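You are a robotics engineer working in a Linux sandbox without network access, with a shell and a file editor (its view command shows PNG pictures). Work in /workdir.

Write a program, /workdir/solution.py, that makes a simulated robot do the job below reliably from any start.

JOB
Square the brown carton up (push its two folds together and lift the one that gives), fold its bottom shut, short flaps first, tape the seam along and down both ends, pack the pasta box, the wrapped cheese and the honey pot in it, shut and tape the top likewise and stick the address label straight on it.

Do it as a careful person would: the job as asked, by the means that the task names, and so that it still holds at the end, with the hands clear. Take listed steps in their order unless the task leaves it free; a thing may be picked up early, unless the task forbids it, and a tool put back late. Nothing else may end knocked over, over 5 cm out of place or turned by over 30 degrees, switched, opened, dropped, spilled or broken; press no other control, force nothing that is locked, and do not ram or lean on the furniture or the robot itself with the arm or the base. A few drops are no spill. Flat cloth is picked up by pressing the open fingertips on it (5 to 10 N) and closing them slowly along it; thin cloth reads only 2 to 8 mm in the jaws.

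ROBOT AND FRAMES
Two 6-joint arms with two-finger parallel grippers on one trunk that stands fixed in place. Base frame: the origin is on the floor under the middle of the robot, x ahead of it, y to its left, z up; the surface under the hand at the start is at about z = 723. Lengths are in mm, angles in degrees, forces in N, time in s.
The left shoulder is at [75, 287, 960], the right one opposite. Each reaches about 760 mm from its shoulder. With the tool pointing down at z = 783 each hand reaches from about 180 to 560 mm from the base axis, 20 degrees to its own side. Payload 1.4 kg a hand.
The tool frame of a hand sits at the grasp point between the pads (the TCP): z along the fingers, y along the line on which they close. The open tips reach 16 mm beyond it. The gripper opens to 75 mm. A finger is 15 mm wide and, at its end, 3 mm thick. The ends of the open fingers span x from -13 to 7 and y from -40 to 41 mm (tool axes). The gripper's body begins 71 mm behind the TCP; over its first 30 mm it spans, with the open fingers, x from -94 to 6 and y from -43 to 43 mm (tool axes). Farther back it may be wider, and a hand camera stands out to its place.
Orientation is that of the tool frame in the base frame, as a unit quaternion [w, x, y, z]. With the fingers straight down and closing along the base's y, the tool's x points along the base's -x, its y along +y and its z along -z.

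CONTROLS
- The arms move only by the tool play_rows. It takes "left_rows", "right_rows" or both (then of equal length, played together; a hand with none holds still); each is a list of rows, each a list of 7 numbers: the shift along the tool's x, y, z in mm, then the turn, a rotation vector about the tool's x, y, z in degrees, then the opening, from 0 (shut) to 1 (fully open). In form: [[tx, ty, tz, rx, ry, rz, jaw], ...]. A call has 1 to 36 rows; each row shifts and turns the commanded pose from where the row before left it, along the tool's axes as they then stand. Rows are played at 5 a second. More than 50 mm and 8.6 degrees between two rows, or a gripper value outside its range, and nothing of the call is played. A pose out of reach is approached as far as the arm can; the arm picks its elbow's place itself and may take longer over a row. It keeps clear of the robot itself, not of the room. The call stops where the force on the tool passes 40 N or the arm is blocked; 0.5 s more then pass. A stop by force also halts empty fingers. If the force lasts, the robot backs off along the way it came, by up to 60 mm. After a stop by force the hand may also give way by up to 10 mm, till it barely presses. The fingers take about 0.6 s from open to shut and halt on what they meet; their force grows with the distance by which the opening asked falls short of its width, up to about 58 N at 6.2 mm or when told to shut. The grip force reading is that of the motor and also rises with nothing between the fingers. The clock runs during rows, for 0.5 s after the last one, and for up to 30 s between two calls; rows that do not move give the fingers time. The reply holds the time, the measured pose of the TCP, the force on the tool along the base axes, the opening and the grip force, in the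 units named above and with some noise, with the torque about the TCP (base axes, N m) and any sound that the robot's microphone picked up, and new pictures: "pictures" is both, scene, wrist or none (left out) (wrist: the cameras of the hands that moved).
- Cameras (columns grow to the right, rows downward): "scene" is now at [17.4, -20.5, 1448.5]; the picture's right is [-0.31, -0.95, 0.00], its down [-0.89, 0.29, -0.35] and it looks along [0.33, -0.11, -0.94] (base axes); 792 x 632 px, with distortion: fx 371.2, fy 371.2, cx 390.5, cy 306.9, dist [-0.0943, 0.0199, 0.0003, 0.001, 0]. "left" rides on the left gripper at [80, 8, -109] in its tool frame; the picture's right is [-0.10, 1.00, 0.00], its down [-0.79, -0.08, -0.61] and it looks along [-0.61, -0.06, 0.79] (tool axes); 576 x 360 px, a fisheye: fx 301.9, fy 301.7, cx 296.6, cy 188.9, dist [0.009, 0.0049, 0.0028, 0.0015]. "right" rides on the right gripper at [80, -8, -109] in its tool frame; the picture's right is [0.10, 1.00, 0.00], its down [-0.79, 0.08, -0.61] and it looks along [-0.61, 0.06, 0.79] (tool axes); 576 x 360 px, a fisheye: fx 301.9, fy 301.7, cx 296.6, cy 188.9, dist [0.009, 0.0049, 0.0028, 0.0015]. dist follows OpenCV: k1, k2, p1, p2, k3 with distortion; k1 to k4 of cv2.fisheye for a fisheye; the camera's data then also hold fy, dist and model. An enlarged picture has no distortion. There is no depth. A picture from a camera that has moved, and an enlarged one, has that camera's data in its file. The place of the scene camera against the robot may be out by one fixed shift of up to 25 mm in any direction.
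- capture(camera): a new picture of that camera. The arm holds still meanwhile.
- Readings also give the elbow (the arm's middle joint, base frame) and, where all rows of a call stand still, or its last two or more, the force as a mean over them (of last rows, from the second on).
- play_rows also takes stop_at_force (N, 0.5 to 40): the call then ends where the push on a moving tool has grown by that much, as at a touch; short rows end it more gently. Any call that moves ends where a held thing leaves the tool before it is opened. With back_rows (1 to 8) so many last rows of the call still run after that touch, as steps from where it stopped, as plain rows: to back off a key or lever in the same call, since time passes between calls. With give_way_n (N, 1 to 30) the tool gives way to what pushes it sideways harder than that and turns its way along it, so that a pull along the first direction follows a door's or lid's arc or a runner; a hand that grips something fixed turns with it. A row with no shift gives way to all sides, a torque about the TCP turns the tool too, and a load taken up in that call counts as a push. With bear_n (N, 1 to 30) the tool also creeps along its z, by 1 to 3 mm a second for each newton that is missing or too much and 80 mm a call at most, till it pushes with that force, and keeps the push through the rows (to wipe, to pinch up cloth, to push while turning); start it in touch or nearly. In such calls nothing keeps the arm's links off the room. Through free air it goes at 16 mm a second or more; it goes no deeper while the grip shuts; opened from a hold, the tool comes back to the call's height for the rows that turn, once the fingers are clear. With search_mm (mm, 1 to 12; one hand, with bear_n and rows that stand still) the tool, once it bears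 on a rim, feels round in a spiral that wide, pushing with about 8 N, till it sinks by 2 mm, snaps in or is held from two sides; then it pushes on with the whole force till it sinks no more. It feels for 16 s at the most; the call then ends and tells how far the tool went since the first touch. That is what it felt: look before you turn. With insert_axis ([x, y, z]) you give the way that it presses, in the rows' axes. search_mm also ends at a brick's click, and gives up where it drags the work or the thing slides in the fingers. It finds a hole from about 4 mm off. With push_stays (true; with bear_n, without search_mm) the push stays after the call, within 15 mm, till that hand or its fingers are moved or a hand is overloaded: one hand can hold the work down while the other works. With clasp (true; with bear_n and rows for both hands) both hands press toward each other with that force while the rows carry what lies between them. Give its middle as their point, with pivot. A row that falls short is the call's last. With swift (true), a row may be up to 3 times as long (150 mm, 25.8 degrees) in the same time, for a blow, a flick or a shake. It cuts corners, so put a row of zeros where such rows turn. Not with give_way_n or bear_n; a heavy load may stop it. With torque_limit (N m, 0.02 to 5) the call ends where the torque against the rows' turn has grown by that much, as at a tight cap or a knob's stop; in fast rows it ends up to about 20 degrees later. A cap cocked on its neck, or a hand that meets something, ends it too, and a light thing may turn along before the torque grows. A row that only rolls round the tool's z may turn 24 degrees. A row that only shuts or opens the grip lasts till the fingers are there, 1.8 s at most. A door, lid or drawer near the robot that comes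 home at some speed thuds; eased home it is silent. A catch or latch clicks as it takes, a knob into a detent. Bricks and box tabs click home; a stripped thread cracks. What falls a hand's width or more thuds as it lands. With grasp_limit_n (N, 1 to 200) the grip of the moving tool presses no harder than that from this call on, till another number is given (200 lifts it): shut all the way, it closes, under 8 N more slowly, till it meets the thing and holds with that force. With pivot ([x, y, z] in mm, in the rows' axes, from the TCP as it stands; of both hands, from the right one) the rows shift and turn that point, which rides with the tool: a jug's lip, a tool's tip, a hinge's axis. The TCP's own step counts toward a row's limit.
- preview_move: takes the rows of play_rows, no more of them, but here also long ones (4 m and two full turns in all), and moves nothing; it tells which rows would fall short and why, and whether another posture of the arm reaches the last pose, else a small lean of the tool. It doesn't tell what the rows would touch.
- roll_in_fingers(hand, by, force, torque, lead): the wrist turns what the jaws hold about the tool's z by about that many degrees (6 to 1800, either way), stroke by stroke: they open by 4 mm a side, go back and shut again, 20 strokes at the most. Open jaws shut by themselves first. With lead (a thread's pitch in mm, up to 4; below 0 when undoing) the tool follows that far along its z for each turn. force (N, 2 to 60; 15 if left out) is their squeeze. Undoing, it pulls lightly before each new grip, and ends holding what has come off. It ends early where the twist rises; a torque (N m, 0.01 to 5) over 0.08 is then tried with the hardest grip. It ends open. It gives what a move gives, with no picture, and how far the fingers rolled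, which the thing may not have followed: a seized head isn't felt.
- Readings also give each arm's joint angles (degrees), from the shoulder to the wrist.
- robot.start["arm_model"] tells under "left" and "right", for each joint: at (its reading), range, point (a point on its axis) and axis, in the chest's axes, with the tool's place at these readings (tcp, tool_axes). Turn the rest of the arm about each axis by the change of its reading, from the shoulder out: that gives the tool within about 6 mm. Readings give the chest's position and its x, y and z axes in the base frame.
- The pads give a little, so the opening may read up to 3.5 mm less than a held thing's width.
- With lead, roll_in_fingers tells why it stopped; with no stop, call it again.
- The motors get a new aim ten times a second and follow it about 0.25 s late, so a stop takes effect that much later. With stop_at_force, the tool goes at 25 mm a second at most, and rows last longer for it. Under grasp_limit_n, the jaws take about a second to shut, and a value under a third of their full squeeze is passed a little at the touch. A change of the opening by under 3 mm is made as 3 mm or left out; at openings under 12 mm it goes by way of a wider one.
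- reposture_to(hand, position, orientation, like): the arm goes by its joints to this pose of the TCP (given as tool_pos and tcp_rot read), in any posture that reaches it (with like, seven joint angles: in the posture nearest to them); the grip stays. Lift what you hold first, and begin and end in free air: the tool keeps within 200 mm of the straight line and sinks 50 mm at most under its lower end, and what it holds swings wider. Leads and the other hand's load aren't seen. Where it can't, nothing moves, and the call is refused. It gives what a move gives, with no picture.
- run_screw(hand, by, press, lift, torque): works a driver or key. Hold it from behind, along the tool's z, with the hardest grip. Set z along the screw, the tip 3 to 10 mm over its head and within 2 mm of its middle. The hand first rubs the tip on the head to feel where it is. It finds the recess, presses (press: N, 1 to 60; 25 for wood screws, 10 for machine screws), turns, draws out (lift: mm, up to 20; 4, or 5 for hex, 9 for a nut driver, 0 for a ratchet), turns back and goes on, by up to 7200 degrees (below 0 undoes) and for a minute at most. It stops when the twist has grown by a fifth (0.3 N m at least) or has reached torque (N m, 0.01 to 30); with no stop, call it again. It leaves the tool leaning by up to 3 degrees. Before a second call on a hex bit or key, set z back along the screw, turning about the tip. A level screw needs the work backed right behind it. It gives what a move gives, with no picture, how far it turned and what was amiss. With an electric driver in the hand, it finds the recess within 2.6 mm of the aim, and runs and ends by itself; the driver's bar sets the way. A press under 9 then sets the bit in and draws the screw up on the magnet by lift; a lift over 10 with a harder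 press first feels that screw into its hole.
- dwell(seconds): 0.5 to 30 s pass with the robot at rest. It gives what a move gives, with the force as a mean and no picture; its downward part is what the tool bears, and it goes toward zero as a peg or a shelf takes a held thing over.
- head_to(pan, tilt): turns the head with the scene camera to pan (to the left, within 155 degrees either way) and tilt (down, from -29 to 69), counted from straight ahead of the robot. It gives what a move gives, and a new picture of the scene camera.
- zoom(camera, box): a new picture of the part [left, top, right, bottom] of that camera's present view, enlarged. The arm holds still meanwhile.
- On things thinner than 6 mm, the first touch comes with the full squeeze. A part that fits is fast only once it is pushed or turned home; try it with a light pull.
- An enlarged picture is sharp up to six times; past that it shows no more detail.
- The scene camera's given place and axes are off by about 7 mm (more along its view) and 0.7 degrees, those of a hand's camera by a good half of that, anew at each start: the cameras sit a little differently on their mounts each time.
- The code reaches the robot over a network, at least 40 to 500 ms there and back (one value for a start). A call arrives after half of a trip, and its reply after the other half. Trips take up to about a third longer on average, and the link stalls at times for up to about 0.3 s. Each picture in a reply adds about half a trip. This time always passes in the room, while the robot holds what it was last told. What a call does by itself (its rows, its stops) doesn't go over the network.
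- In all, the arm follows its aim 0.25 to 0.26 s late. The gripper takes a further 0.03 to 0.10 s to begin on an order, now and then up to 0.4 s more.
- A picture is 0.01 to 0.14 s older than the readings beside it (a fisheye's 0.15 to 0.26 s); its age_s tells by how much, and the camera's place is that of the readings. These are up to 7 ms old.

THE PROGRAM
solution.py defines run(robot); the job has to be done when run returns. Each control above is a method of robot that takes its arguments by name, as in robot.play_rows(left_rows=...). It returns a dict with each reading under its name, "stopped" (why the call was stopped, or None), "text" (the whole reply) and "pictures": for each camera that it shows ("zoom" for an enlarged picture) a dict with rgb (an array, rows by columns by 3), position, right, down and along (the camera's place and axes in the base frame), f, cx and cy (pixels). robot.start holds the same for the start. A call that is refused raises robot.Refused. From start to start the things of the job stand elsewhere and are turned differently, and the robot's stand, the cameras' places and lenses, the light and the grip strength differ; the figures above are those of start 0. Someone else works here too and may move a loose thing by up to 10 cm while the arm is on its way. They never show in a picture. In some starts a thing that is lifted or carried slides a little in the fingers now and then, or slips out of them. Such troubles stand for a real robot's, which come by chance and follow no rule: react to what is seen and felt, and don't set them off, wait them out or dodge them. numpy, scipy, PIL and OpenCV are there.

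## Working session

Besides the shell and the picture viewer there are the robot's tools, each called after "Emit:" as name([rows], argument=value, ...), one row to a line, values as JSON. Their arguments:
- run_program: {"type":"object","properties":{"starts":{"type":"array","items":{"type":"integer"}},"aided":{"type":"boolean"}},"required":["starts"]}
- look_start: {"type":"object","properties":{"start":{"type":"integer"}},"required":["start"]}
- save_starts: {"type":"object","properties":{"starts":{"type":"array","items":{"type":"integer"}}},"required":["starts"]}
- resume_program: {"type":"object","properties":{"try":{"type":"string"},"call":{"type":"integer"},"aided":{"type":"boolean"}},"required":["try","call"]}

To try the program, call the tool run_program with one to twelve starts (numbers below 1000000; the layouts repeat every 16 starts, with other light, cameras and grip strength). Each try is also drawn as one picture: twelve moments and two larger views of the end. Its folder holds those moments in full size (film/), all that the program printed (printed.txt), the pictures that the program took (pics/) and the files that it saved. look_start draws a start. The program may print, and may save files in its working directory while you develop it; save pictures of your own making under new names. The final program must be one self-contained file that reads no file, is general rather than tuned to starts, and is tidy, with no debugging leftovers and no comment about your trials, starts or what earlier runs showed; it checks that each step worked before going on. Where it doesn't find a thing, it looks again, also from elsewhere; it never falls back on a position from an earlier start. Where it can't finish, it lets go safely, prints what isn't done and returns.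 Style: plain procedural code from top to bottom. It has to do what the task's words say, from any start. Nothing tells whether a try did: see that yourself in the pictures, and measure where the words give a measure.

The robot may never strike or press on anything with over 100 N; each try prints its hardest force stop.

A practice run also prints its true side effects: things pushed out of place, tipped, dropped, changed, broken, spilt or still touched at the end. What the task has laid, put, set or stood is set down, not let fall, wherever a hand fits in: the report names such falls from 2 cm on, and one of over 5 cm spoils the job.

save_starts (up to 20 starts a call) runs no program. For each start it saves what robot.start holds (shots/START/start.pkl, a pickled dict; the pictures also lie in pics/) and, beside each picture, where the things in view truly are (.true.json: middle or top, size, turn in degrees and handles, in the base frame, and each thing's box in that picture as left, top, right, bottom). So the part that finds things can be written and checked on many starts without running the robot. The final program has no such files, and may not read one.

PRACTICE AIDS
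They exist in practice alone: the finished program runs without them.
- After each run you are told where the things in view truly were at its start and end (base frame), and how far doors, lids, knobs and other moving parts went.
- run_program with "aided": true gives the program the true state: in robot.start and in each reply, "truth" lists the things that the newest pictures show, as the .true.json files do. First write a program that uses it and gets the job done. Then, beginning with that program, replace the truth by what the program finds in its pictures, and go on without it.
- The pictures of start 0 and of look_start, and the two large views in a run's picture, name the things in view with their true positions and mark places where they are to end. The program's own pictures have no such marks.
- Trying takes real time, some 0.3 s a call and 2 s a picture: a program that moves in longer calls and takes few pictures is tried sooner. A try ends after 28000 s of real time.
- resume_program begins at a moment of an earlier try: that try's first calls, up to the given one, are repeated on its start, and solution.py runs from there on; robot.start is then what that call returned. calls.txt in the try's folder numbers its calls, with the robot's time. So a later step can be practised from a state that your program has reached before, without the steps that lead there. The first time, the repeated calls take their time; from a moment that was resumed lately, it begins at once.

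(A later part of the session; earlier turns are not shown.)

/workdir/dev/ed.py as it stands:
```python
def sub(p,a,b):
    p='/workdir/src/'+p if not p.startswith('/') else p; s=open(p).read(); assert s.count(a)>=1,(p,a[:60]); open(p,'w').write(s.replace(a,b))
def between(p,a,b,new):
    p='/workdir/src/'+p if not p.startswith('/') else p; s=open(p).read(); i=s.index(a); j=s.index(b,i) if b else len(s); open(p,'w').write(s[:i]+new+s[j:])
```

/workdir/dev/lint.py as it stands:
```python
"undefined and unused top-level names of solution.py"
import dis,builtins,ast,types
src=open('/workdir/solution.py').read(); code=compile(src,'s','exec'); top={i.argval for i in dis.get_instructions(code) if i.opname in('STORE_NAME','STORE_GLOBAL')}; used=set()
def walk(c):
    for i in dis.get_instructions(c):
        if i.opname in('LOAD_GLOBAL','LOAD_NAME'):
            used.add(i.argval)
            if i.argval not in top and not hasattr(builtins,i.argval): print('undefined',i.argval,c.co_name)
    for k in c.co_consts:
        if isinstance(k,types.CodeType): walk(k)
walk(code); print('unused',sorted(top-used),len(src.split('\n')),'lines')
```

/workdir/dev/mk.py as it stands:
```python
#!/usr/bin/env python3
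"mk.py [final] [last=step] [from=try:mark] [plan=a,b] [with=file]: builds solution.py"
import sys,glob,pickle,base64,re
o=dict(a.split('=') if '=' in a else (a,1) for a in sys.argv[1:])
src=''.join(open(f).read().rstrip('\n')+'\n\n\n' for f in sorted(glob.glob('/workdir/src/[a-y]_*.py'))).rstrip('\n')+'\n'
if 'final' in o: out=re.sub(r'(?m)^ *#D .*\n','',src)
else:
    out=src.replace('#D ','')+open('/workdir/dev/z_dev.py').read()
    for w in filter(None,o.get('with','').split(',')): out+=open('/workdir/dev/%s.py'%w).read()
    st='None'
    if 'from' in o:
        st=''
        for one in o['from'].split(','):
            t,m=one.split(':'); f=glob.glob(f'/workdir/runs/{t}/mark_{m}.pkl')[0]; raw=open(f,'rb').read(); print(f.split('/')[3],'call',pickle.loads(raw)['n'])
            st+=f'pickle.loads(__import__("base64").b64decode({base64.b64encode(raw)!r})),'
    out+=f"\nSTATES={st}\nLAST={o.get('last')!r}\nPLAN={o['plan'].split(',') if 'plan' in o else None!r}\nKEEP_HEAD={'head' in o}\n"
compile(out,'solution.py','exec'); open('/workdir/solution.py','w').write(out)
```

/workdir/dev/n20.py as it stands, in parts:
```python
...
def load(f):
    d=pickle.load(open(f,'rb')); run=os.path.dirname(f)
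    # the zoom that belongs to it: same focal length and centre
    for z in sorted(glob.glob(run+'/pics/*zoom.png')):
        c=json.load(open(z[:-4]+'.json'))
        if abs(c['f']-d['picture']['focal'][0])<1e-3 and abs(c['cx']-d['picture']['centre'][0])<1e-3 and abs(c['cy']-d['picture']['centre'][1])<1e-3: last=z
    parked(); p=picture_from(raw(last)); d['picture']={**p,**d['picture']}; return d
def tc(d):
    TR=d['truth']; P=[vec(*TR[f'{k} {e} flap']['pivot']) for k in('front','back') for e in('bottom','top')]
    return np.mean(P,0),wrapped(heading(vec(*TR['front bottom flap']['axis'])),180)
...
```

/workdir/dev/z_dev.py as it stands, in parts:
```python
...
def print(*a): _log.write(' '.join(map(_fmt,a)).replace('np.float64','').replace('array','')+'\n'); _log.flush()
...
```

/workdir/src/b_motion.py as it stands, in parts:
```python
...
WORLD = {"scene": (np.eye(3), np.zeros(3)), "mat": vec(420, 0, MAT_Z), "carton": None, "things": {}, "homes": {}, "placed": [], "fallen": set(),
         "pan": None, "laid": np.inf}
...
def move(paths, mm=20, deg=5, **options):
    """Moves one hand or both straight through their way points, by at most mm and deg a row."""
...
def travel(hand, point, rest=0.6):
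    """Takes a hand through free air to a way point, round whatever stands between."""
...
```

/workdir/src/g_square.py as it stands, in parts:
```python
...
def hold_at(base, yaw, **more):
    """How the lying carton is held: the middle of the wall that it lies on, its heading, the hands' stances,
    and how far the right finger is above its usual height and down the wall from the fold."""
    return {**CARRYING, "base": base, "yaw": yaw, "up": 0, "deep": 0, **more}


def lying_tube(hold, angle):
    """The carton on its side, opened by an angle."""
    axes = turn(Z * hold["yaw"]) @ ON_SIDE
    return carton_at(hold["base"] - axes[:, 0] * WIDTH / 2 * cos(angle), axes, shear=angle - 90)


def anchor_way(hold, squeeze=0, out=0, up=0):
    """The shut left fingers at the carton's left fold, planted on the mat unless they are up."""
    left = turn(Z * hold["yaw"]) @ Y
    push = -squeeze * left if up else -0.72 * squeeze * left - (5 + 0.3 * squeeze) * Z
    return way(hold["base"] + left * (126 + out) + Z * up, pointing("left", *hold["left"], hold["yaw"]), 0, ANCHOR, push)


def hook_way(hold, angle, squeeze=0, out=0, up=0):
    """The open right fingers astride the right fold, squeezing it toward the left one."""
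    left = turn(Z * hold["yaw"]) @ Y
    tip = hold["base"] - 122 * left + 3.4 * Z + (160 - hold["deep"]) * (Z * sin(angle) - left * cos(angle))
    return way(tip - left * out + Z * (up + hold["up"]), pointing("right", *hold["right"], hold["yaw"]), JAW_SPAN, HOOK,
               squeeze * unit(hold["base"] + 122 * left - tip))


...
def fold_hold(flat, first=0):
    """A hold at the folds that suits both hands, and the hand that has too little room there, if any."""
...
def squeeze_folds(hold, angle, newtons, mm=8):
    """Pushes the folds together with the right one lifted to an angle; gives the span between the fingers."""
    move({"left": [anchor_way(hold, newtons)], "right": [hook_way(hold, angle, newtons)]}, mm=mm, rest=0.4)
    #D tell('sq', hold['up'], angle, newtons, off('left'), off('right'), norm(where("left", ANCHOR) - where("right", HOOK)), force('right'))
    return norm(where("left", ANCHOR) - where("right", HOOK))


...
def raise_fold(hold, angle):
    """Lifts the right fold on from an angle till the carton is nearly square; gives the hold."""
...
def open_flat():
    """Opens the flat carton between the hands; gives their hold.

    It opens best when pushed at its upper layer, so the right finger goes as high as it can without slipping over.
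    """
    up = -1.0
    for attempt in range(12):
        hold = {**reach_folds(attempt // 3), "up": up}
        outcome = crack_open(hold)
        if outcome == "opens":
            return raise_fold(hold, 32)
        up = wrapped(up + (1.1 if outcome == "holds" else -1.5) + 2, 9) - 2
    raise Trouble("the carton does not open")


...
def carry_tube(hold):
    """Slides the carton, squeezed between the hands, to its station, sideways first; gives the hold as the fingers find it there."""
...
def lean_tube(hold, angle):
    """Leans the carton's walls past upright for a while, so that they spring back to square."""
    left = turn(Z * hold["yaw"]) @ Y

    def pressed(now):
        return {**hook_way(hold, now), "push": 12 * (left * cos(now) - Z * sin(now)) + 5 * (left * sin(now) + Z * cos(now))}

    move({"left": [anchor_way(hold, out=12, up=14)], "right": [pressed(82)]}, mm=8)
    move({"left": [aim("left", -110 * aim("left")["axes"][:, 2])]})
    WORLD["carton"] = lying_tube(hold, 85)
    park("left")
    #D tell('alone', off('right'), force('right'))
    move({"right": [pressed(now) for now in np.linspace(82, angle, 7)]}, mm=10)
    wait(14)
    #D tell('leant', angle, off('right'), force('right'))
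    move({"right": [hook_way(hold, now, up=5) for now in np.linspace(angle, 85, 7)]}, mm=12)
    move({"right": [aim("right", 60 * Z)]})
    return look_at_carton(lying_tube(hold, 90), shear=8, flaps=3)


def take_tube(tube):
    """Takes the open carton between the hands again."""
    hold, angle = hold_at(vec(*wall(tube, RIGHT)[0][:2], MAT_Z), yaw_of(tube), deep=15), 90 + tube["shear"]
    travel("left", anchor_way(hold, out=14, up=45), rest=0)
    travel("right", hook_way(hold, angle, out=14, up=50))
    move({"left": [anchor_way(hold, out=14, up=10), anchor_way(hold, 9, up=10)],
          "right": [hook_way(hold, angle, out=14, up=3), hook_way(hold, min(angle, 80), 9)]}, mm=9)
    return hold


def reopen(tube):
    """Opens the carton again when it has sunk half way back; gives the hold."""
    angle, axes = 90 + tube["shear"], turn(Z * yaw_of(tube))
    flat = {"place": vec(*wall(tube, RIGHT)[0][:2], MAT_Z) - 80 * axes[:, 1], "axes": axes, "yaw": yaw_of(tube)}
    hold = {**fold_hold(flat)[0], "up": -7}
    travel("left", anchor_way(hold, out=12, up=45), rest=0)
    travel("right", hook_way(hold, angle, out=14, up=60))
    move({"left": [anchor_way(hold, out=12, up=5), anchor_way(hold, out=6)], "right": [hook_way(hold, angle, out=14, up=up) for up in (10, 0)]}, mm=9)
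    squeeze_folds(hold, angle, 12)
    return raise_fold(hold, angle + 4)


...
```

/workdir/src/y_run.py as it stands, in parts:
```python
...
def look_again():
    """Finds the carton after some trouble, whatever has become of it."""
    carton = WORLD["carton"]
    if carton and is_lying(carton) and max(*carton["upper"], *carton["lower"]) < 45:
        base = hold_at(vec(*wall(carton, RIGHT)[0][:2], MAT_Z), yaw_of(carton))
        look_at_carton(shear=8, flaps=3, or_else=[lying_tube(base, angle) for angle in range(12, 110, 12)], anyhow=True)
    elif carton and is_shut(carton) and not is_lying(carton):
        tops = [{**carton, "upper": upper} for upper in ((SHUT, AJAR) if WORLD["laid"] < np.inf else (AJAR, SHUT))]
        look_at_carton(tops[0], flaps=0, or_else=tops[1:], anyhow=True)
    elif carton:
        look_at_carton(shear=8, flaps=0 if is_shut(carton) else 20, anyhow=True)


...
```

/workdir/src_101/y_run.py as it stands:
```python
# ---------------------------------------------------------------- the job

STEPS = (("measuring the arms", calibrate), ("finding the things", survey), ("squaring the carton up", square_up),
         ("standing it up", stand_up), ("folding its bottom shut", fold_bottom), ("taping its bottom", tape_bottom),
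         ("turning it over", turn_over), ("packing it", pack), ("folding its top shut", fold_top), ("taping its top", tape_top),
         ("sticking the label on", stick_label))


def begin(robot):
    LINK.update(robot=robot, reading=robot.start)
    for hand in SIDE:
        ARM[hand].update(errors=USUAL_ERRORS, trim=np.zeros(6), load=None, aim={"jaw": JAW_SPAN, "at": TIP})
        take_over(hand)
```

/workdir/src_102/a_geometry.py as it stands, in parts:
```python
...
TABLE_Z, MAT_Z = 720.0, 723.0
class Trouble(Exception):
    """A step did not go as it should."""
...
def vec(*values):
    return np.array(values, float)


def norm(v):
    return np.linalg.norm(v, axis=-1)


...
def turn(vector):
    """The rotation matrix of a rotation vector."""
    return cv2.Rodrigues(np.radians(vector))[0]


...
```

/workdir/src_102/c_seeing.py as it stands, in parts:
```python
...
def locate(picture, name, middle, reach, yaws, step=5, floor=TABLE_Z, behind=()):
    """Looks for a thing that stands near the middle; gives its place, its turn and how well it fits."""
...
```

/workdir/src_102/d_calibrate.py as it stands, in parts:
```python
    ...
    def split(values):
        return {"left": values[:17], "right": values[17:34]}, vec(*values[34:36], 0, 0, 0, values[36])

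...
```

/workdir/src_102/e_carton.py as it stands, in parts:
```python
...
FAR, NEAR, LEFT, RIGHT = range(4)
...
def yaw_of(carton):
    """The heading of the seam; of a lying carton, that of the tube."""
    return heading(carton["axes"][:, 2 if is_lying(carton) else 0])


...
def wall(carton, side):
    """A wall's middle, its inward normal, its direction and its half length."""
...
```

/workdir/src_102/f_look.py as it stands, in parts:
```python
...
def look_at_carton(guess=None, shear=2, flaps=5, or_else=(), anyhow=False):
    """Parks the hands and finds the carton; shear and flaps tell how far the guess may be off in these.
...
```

```bash
cd /workdir && grep -H "  open #" runs/10*/log.txt runs/09[4-9]*/log.txt | sed 's/B 0.*//; s/B -0.*//; s/runs.//; s/.log.txt:  open//' | awk -F'[][]' '{print $1, "L", $2, "R", $4, "F",$6, $9}' | cut -c1-110; for s in 16 19 21 26 28; do echo == $s; sed -n '/RETRY/,$p' runs/103_start$s/log.txt | grep -v "^Trouble\|  flat\|alone\|folds\|fail" | cut -c1-125 | sed 's/B 0.*//; s/B -0.*//'; done
```

```text
101_start1 #100  L  7.  4. -3. R -11.  15.  -1. F  6. -3. 10.  yaw -68 wall 85 
101_start10 #91  L -7. -1. -6. R  8. 28.  2. F -3. -5.  1.  yaw -89 wall 88 
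101_start11 #141  L -4.  2. -3. R -7. 22. -0. F -6. -7.  5.  yaw -75 wall 85 
101_start4 #89  L -6.  2. -3. R  9. 19.  2. F -6. -5. -2.  yaw 81 wall 84 
101_start6 #84  L -3. -2. -2. R -5. 22. -1. F -3. -6. -1.  yaw -84 wall 86 
101_start7 #83  L  3.  0. -2. R -2.  9. -2. F -2. -9. -1.  yaw -85 wall 81 
101_start8 #81  L -8. -1. -3. R  2. 30.  3. F -7. -7. -0.  yaw -89 wall 89 
102_start0 #84  L -5.  3. -3. R -5.  9. -3. F -3. -8. -1.  yaw 88 wall 79 
102_start12 #87  L -3.  1. -2. R -1. 22.  3. F -8. -6. -1.  yaw -87 wall 86 
102_start13 #81  L  0.  1. -3. R  -4. -16.  -7. F  -2. -17.   1.  yaw 89 wall 70 
102_start14 #94  L -8.  1. -3. R  5. 28.  3. F -4. -6.  2.  yaw -90 wall 87 
102_start15 #97  L -2.  3. -2. R  -7. -17.  -8. F  -9. -19.  -1.  yaw 80 wall 69 
102_start17 #231  L -1.  1.  1. R -7. 17.  0. F  4. -3.  2.  yaw -70 wall 86 
102_start2 #99  L -6. -3. -3. R 14. 10.  1. F -10. -11.   1.  yaw 66 wall 85 
102_start23 #109  L -6.  2. -4. R  0. 24.  1. F  4. -1.  2.  yaw -89 wall 86 
102_start27 #81  L -4. -2. -4. R -5. 25.  2. F -5. -8.  3.  yaw -74 wall 88 
102_start3 #100  L -2. -0. -2. R 14. 27.  3. F -8. -8. -2.  yaw 80 wall 87 
102_start5 #82  L -2.  2. -3. R -6. 17.  0. F  7. -1.  9.  yaw -70 wall 84 
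102_start9 #99  L -3. -1. -3. R -0. 28.  2. F -9. -9.  2.  yaw -81 wall 87 
103_start16 #83  L -4.  4. -3. R -1. 10. -2. F -2. -7.  3.  yaw 89 wall 81 
103_start16 #99  L -5.  3. -3. R -0.  8.  2. F -6. -9. 14.  yaw 88 wall 79 
103_start18 #100  L -5.  6. -3. R 20. 33.  6. F -9. -6. -2.  yaw 66 wall 2 
103_start18 #127  L -3.  7. -2. R 14. 31.  5. F -8. -5. -2.  yaw 74 wall 3 
103_start18 #154  L -7. 10. -2. R  2. 18.  4. F -5. -5.  9.  yaw -87 wall 79 
103_start19 #100  L -1. -1. -2. R 14. 26.  4. F -9. -8.  0.  yaw 81 wall 89 
103_start19 #116  L  0.  8. -2. R 10. 31.  7. F -2. -3.  8.  yaw 81 wall 87 
103_start21 #85  L  4.  2. -4. R -8. 15.  0. F  5. -2.  7.  yaw -70 wall 84 
103_start21 #101  L -11.   9.  -5. R -7. 15.  3. F  4. -5. 12.  yaw -71 wall 79 
103_start26 #97  L -3.  3. -6. R  5. 27.  4. F -7. -7.  2.  yaw 89 wall 87 
103_start26 #113  L -4.  2. -6. R -0. 28.  8. F -7. -6.  5.  yaw 89 wall 88 
103_start28 #85  L -6.  0. -3. R -2. 26.  2. F  1. -2.  5.  yaw -87 wall 87 
103_start28 #101  L -5.  4. -3. R -2. 22.  6. F -5. -6.  7.  yaw -86 wall 84 
103_start31 #107  L -6.  6. -3. R  8. 31.  7. F -7. -5. -2.  yaw 85 wall 2 
103_start31 #134  L -6.  8. -4. R -1. 31.  5. F -4. -6. -1.  yaw 86 wall 4 
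103_start31 #161  L -3.  7. -3. R  0. 30.  6. F -4. -5. -1.  yaw 85 wall 4 
103_start31 #188  L -6.  8. -3. R  3. 19.  4. F -4. -6.  1.  yaw 85 wall 81 B 4 0 0 0 T 0 -0 0 0
103_start33 #114  L -11.   9.  -4. R -15.  15.  -4. F  8. -2.  0.  yaw -71 wall 81 
094_start0 #84  L -5.  3. -3. R -1.  9. -1. F -3. -8. -2.  yaw 89 wall 79 
094_start3 #143  L -2.  0. -3. R  5. 23.  2. F -6. -7.  1.  yaw 87 wall 85 
094_start5 #81  L -7.  4. -3. R -11.  15.  -1. F  1. -3.  6.  yaw -68 wall 83 
094_start9 #92  L -6. -1. -3. R -1. 23.  1. F -10.  -9.   2.  yaw -80 wall 86 
== 16
RETRY square_up 83 forced
  carton #92 [ 359. -128.  758.] yaw -2 sh -67 [-6.  0. -4.  0.] 0.29 0.73 c1.00 | [ 357. -128.  758.] yaw 88 wall 23 
  sq #97 -7 23.4 12 [-5.  1. -2.] [-4. 11. -0.] 390.6 [ -3. -10.   4.] | [ 358. -122.  757.] yaw 87 wall 22 
  open #99 [-5.  3. -3.] [-0.  8.  2.] [-6. -9. 14.] | [361. -64. 806.] yaw 88 wall 79 
  carried #101 [450. -50. 723.] [-7. -3.  1.] [-8. 12.  6.] [-8. -6. 20.] -10.8 261.5 | [423. -53. 810.] yaw 64 wall 86 
  leant #108 132 [  1. -20.  -5.] [ 0.  0. 19.] | [427.  -6. 783.] yaw 62 wall 135 
  carton #112 [416. -56. 807.] yaw -21 sh -0 [ 0.  1. -3.  0.] 0.65 0.65 c1.00 | [414. -56. 806.] yaw 68 wall 91 
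MARK square_up 113 t 264 19:17
== 19
RETRY square_up 100 forced
  carton #109 [497.  63. 770.] yaw -11 sh -59 [ 1.  1. -1. -3.] 0.28 0.76 c1.00 | [498.  72. 767.] yaw 81 wall 30 
  sq #114 -7 30.5 12 [-0.  6. -2.] [ 8. 19.  6.] 381.9 [-10. -10.   5.] | [500.  81. 768.] yaw 81 wall 31 
  open #116 [ 0.  8. -2.] [10. 31.  7.] [-2. -3.  8.] | [510. 142. 807.] yaw 81 wall 87 
  carried #118 [465.   0. 723.] [-5. -9.  1.] [23. 24.  7.] [ 5. -1. 10.] -4.8 240.2 | [489.  33. 812.] yaw 86 wall 94 
  leant #125 132 [-7. -2. -5.] [-2.  3. 22.] | [485.  48. 783.] yaw 87 wall 135 
  carton #129 [481. -20. 807.] yaw -4 sh -4 [-1. -2. -2.  0.] 0.77 0.77 c1.00 | [482. -14. 806.] yaw 87 wall 86 
  carried #134 [465.   0. 723.] [ -2. -22.   9.] [ 2. 17. -2.] [ 8. -0. -1.] -10.5 234.1 | [469.  -8. 807.] yaw 81 wall 103 B
  leant #141 137.3 [-20. -29.  -3.] [-2. -8. 26.] | [474.  30. 783.] yaw 81 wall 135 
  carton #145 [465. -26. 807.] yaw -9 sh 3 [ 2. -2. -2.  0.] 0.77 0.77 c1.00 | [470. -14. 806.] yaw 82 wall 93 
MARK square_up 146 t 328 19:18
== 21
RETRY square_up 85 forced
  carton #94 [379. -47. 766.] yaw 20 sh -60 [-3. -1. -1.  1.] 0.72 0.73 c1.00 | [381. -46. 764.] yaw -70 wall 28 
  sq #99 -7 30.1 12 [-10.   9.  -5.] [-11.  18.   1.] 386.7 [-2. -7.  2.] | [373. -28. 764.] yaw -71 wall 28 
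  open #101 [-11.   9.  -5.] [-7. 15.  3.] [ 4. -5. 12.] | [355.  22. 806.] yaw -71 wall 79 
  carried #103 [450.   0. 723.] [-3. -4.  1.] [ 7. 19.  6.] [ 3. -4. 12.] -8.7 251.6 | [412.   1. 813.] yaw -71 wall 90 
  leant #110 132 [ 4. -1. -3.] [-1.  2. 18.] | [447.  58. 783.] yaw 76 wall 135 
  carton #114 [435.   5. 807.] yaw -14 sh 3 [ 1. -2. -2.  0.] 0.78 0.78 c1.00 | [435.   7. 806.] yaw 76 wall 93 
MARK square_up 115 t 299 19:18
== 26
RETRY square_up 97 forced
  carton #106 [457.  40. 765.] yaw -2 sh -60 [ 2.  1. -3.  1.] 0.37 0.71 c1.00 | [453.  43. 766.] yaw 89 wall 29 
  sq #111 -7 29.5 12 [-5.  0. -6.] [-1. 11.  4.] 385.4 [ -8. -13.   5.] | [453.  49. 766.] yaw 89 wall 29 
  open #113 [-4.  2. -6.] [-0. 28.  8.] [-7. -6.  5.] | [455. 116. 808.] yaw 89 wall 88 
  carried #115 [465.   0. 723.] [-5. -9.  6.] [13. 24.  8.] [-6. -5.  7.] -7.1 241.2 | [477.  -4. 818.] yaw 83 wall 95 
  leant #122 132 [-15. -12. -14.] [-2. -0.  7.] | [483.  54. 783.] yaw 83 wall 135 
  carton #126 [481.  -0. 807.] yaw -7 sh 3 [ 2. -1. -2.  0.] 0.74 0.74 c1.00 | [478.   3. 806.] yaw 84 wall 93 
MARK square_up 127 t 282 19:17
== 28
RETRY square_up 85 forced
  carton #94 [458.  -2. 769.] yaw 5 sh -61 [ 6. -1. -2.  5.] 0.31 0.73 c1.00 | [461.  -4. 764.] yaw -85 wall 28 
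  sq #99 -7 28.7 12 [-5.  4. -3.] [-3. 15.  2.] 385.7 [  4. -10.   6.] | [460.   8. 764.] yaw -86 wall 27 
  open #101 [-5.  4. -3.] [-2. 22.  6.] [-5. -6.  7.] | [457.  68. 808.] yaw -86 wall 84 
  carried #103 [465.   0. 723.] [ -3. -16.   6.] [21. 20.  8.] [-2. -4.  6.] -5.8 236.6 | [487. -15. 816.] yaw 84 wall 96 
  leant #110 132 [ 0.  1. -2.] [-1.  4. 19.] | [491.  36. 783.] yaw 84 wall 135 
  carton #114 [484. -26. 807.] yaw -5 sh -5 [-1. -3. -2.  0.] 0.79 0.79 c1.00 | [484. -28. 806.] yaw 84 wall 85 
  carried #119 [465.   0. 723.] [ -7. -22.   5.] [ 2. 19. -2.] [ 8.  0. -0.] -9.5 231.2 | [468. -19. 806.] yaw 84 wall 105 B 
  leant #126 138.0 [-19. -32.  -2.] [-2. -9. 25.] | [468.  14. 783.] yaw 80 wall 135 
  carton #130 [462. -29. 807.] yaw -9 sh 3 [-2. -2. -2.  0.] 0.76 0.76 c1.00 | [462. -31. 806.] yaw 81 wall 93 
MARK square_up 131 t 305 19:17
```

```bash
cd /workdir && python3 - <<'E'
exec(open('dev/ed.py').read())
between('g_square.py','def reopen(tube):',None,'''def reopen(angle):
    """Opens the carton again when it has sunk back to an angle; gives the hold."""
    hold = {**fold_hold(WORLD["flat"])[0], "up": -9}
    travel("left", anchor_way(hold, out=12, up=45), rest=0)
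    travel("right", hook_way(hold, angle, out=14, up=60))
    move({"left": [anchor_way(hold, out=12, up=5), anchor_way(hold, out=6)], "right": [hook_way(hold, angle, out=14, up=up) for up in (10, 0)]}, mm=9)
    if squeeze_folds(hold, angle, 12) < norm(anchor_way(hold)["place"] - hook_way(hold, angle)["place"]) - 24:
        raise Trouble("a finger has slipped over its fold")
    return raise_fold({**hold, "up": -5}, angle + 4)


def take_and_open():
    """Takes the carton between the hands and opens it, however flat it lies; gives the hold."""
    tube = WORLD["carton"]
    if tube and tube["shear"] > -25:
        return take_tube(tube)
    if tube:
        axes = turn(Z * yaw_of(tube))
        WORLD["flat"] = {"place": base_of(tube) - 80 * axes[:, 1], "axes": axes, "yaw": yaw_of(tube)}
    return reopen(90 + tube["shear"]) if tube and tube["shear"] > -80 else open_flat()


def square_up():
    angle = 132
    for _ in range(4):
        shear = lean_tube(carry_tube(take_and_open()), angle)["shear"]
        if shear > -4:
            return
        angle = min(angle - 1.2 * shear, 152)
    if shear < -8:
        raise Trouble("the carton does not stay square")


''')
sub('g_square.py','    up = -1.0\n','    WORLD["carton"], up = None, -1.0\n')
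sub('g_square.py','hold_at(vec(*wall(tube, RIGHT)[0][:2], MAT_Z), yaw_of(tube), deep=15)','hold_at(base_of(tube), yaw_of(tube), deep=15)')
sub('g_square.py','def anchor_way(','''def base_of(tube):
    return vec(*wall(tube, RIGHT)[0][:2], MAT_Z)


def anchor_way(''')
sub('g_square.py','return look_at_carton(lying_tube(hold, 90), shear=8, flaps=3)','return look_at_carton(lying_tube(hold, 90), shear=8, flaps=3, or_else=[lying_tube(hold, now) for now in (50, 62, 74)])')
sub('y_run.py','base = hold_at(vec(*wall(carton, RIGHT)[0][:2], MAT_Z), yaw_of(carton))\n        look_at_carton(shear=8, flaps=3, or_else=[lying_tube(base, angle) for angle in range(12, 110, 12)], anyhow=True)',
 'hold = hold_at(base_of(carton), yaw_of(carton))\n        look_at_carton(shear=8, flaps=3, or_else=[lying_tube(hold, angle) for angle in range(4, 110, 12)], anyhow=True)')
E
cat > dev/n53.py <<'E'
exec(open('/workdir/dev/n20.py').read().split("if __name__")[0])
def park(*a): pass
def scene_picture(*a): return d['picture']
for f,how in (('103_start33/d127',0),('103_start33/d107',1),('103_start18/d093',1),('103_start18/d147',1),('103_start31/d181',1),('103_start28/d114',0),('103_start16/d112',0)):
    d=load(f'/workdir/runs/{f}_carton.pkl'); M=pickle.load(open('/workdir/runs/%s/mark_survey.pkl'%f.split('/')[0],'rb')); WORLD.update({k:v for k,v in M['WORLD'].items() if k!='view'})
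    WORLD['carton']=g=d['guess']; t0=time.time(); hold=hold_at(base_of(g),yaw_of(g))
    look_again() if how else look_at_carton(g, shear=8, flaps=3, or_else=[lying_tube(hold, now) for now in (50, 62, 74)])
    c=WORLD['carton']; print(f,c['middle'],'%.1f %.1f %.2f'%(yaw_of(c),c['shear']+90,c['share']),tc(d)[0],d['truth']['left wall']['now'],'%.0fs'%(time.time()-t0))
    if how:
        A=turn(Z*yaw_of(c)); fl=locate(d['picture'],'flat carton',base_of(c)-80*A[:,1],12,yaw_of(c)+np.arange(-6,7,3),4,MAT_Z); print('    flat',fl['place'],fl['yaw'],'%.2f'%fl['share'])
E
python3 dev/n53.py
```

```text
103_start33/d127 [407.  -45.9 801. ] -7.8 67.9 0.74 [399.2 -45.5 800.5] 67.2 5s
103_start33/d107 [378.2 -98.2 727.5] 19.2 1.7 0.70 [369.  -97.  729.5] 2.1 11s
    flat [378.  -97.1 723. ] 19.0881378804027 0.88
103_start18/d093 [513.2  20.8 732. ] -24.7 4.8 0.74 [512.   19.2 730. ] 2.4 11s
    flat [514.9  19.  723. ] -24.47047051663459 0.90
103_start18/d147 [473.7 -99.9 733.4] 1.6 5.8 0.67 [471.5 -99.  734.5] 5.4 10s
    flat [477.3 -99.6 723. ] 1.9019008399831259 0.61
103_start31/d181 [ 452.3 -103.5  734.5] -1.4 6.7 0.69 [ 449.  -105.5  735. ] 5.9 11s
    flat [ 456.9 -104.   723. ] -1.1726957008857575 0.64
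103_start28/d114 [483.8 -26.  806.7] -5.4 85.0 0.79 [484.2 -27.5 806.5] 85.0 4s
103_start16/d112 [416.3 -56.1 807. ] -21.4 89.9 0.65 [414.2 -56.  806.5] 91.0 4s
```

```bash
cd /workdir && python3 - <<'E'
exec(open('dev/ed.py').read())
sub('g_square.py','tube["shear"] > -80 else','tube["shear"] > -83 else')
E
python3 dev/mk.py && python3 dev/lint.py; cat dev/sum.py | cut -c1-250
```

```text
unused ['SHOTS', '__doc__', 'far_end', 'run'] 2644 lines
#!/usr/bin/env python3
"sum.py run: one compact report a start"
import sys,glob,re
for d in sorted(glob.glob(f'/workdir/runs/{sys.argv[1]}*'),key=lambda d:int(d.split('start')[1])):
    try: L=open(d+'/log.txt').read().split('\n')
    except OSError: continue
    o=[]
    for l in L:
        s=l.strip()
        if l.startswith('MARK'): w=s.split(); o.append('%s:%s'%(''.join(p[:2] for p in w[1].split('_')),w[2]))
        elif l.startswith('FROM'): o.append('('+s[5:]+')')
        elif l.startswith(('FAILED','CRASH','END','RETRY','Not done')) or 'Error' in l: o.append('\n    '+s[:150])
        elif s.startswith(('TEXT','REFUSED')) and not re.fullmatch(r'TEXT \d+ heard: (snap|rip|click)(, (snap|rip|click))*',s): o.append('['+re.sub(r'\s+',' ',s[5:])[:70]+']')
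        elif s.startswith('tape '): v=list(map(int,s.split()[1:])); o.append('<%s|%s>'%(''.join('#' if x>5 else '.' for x in v[:12]),''.join('#' if x>5 else '.' for x in v[12:])))
        elif s.startswith('stuck'): o.append('{'+s[6:]+'}')
    print(d.split('/')[-1],*o)
```

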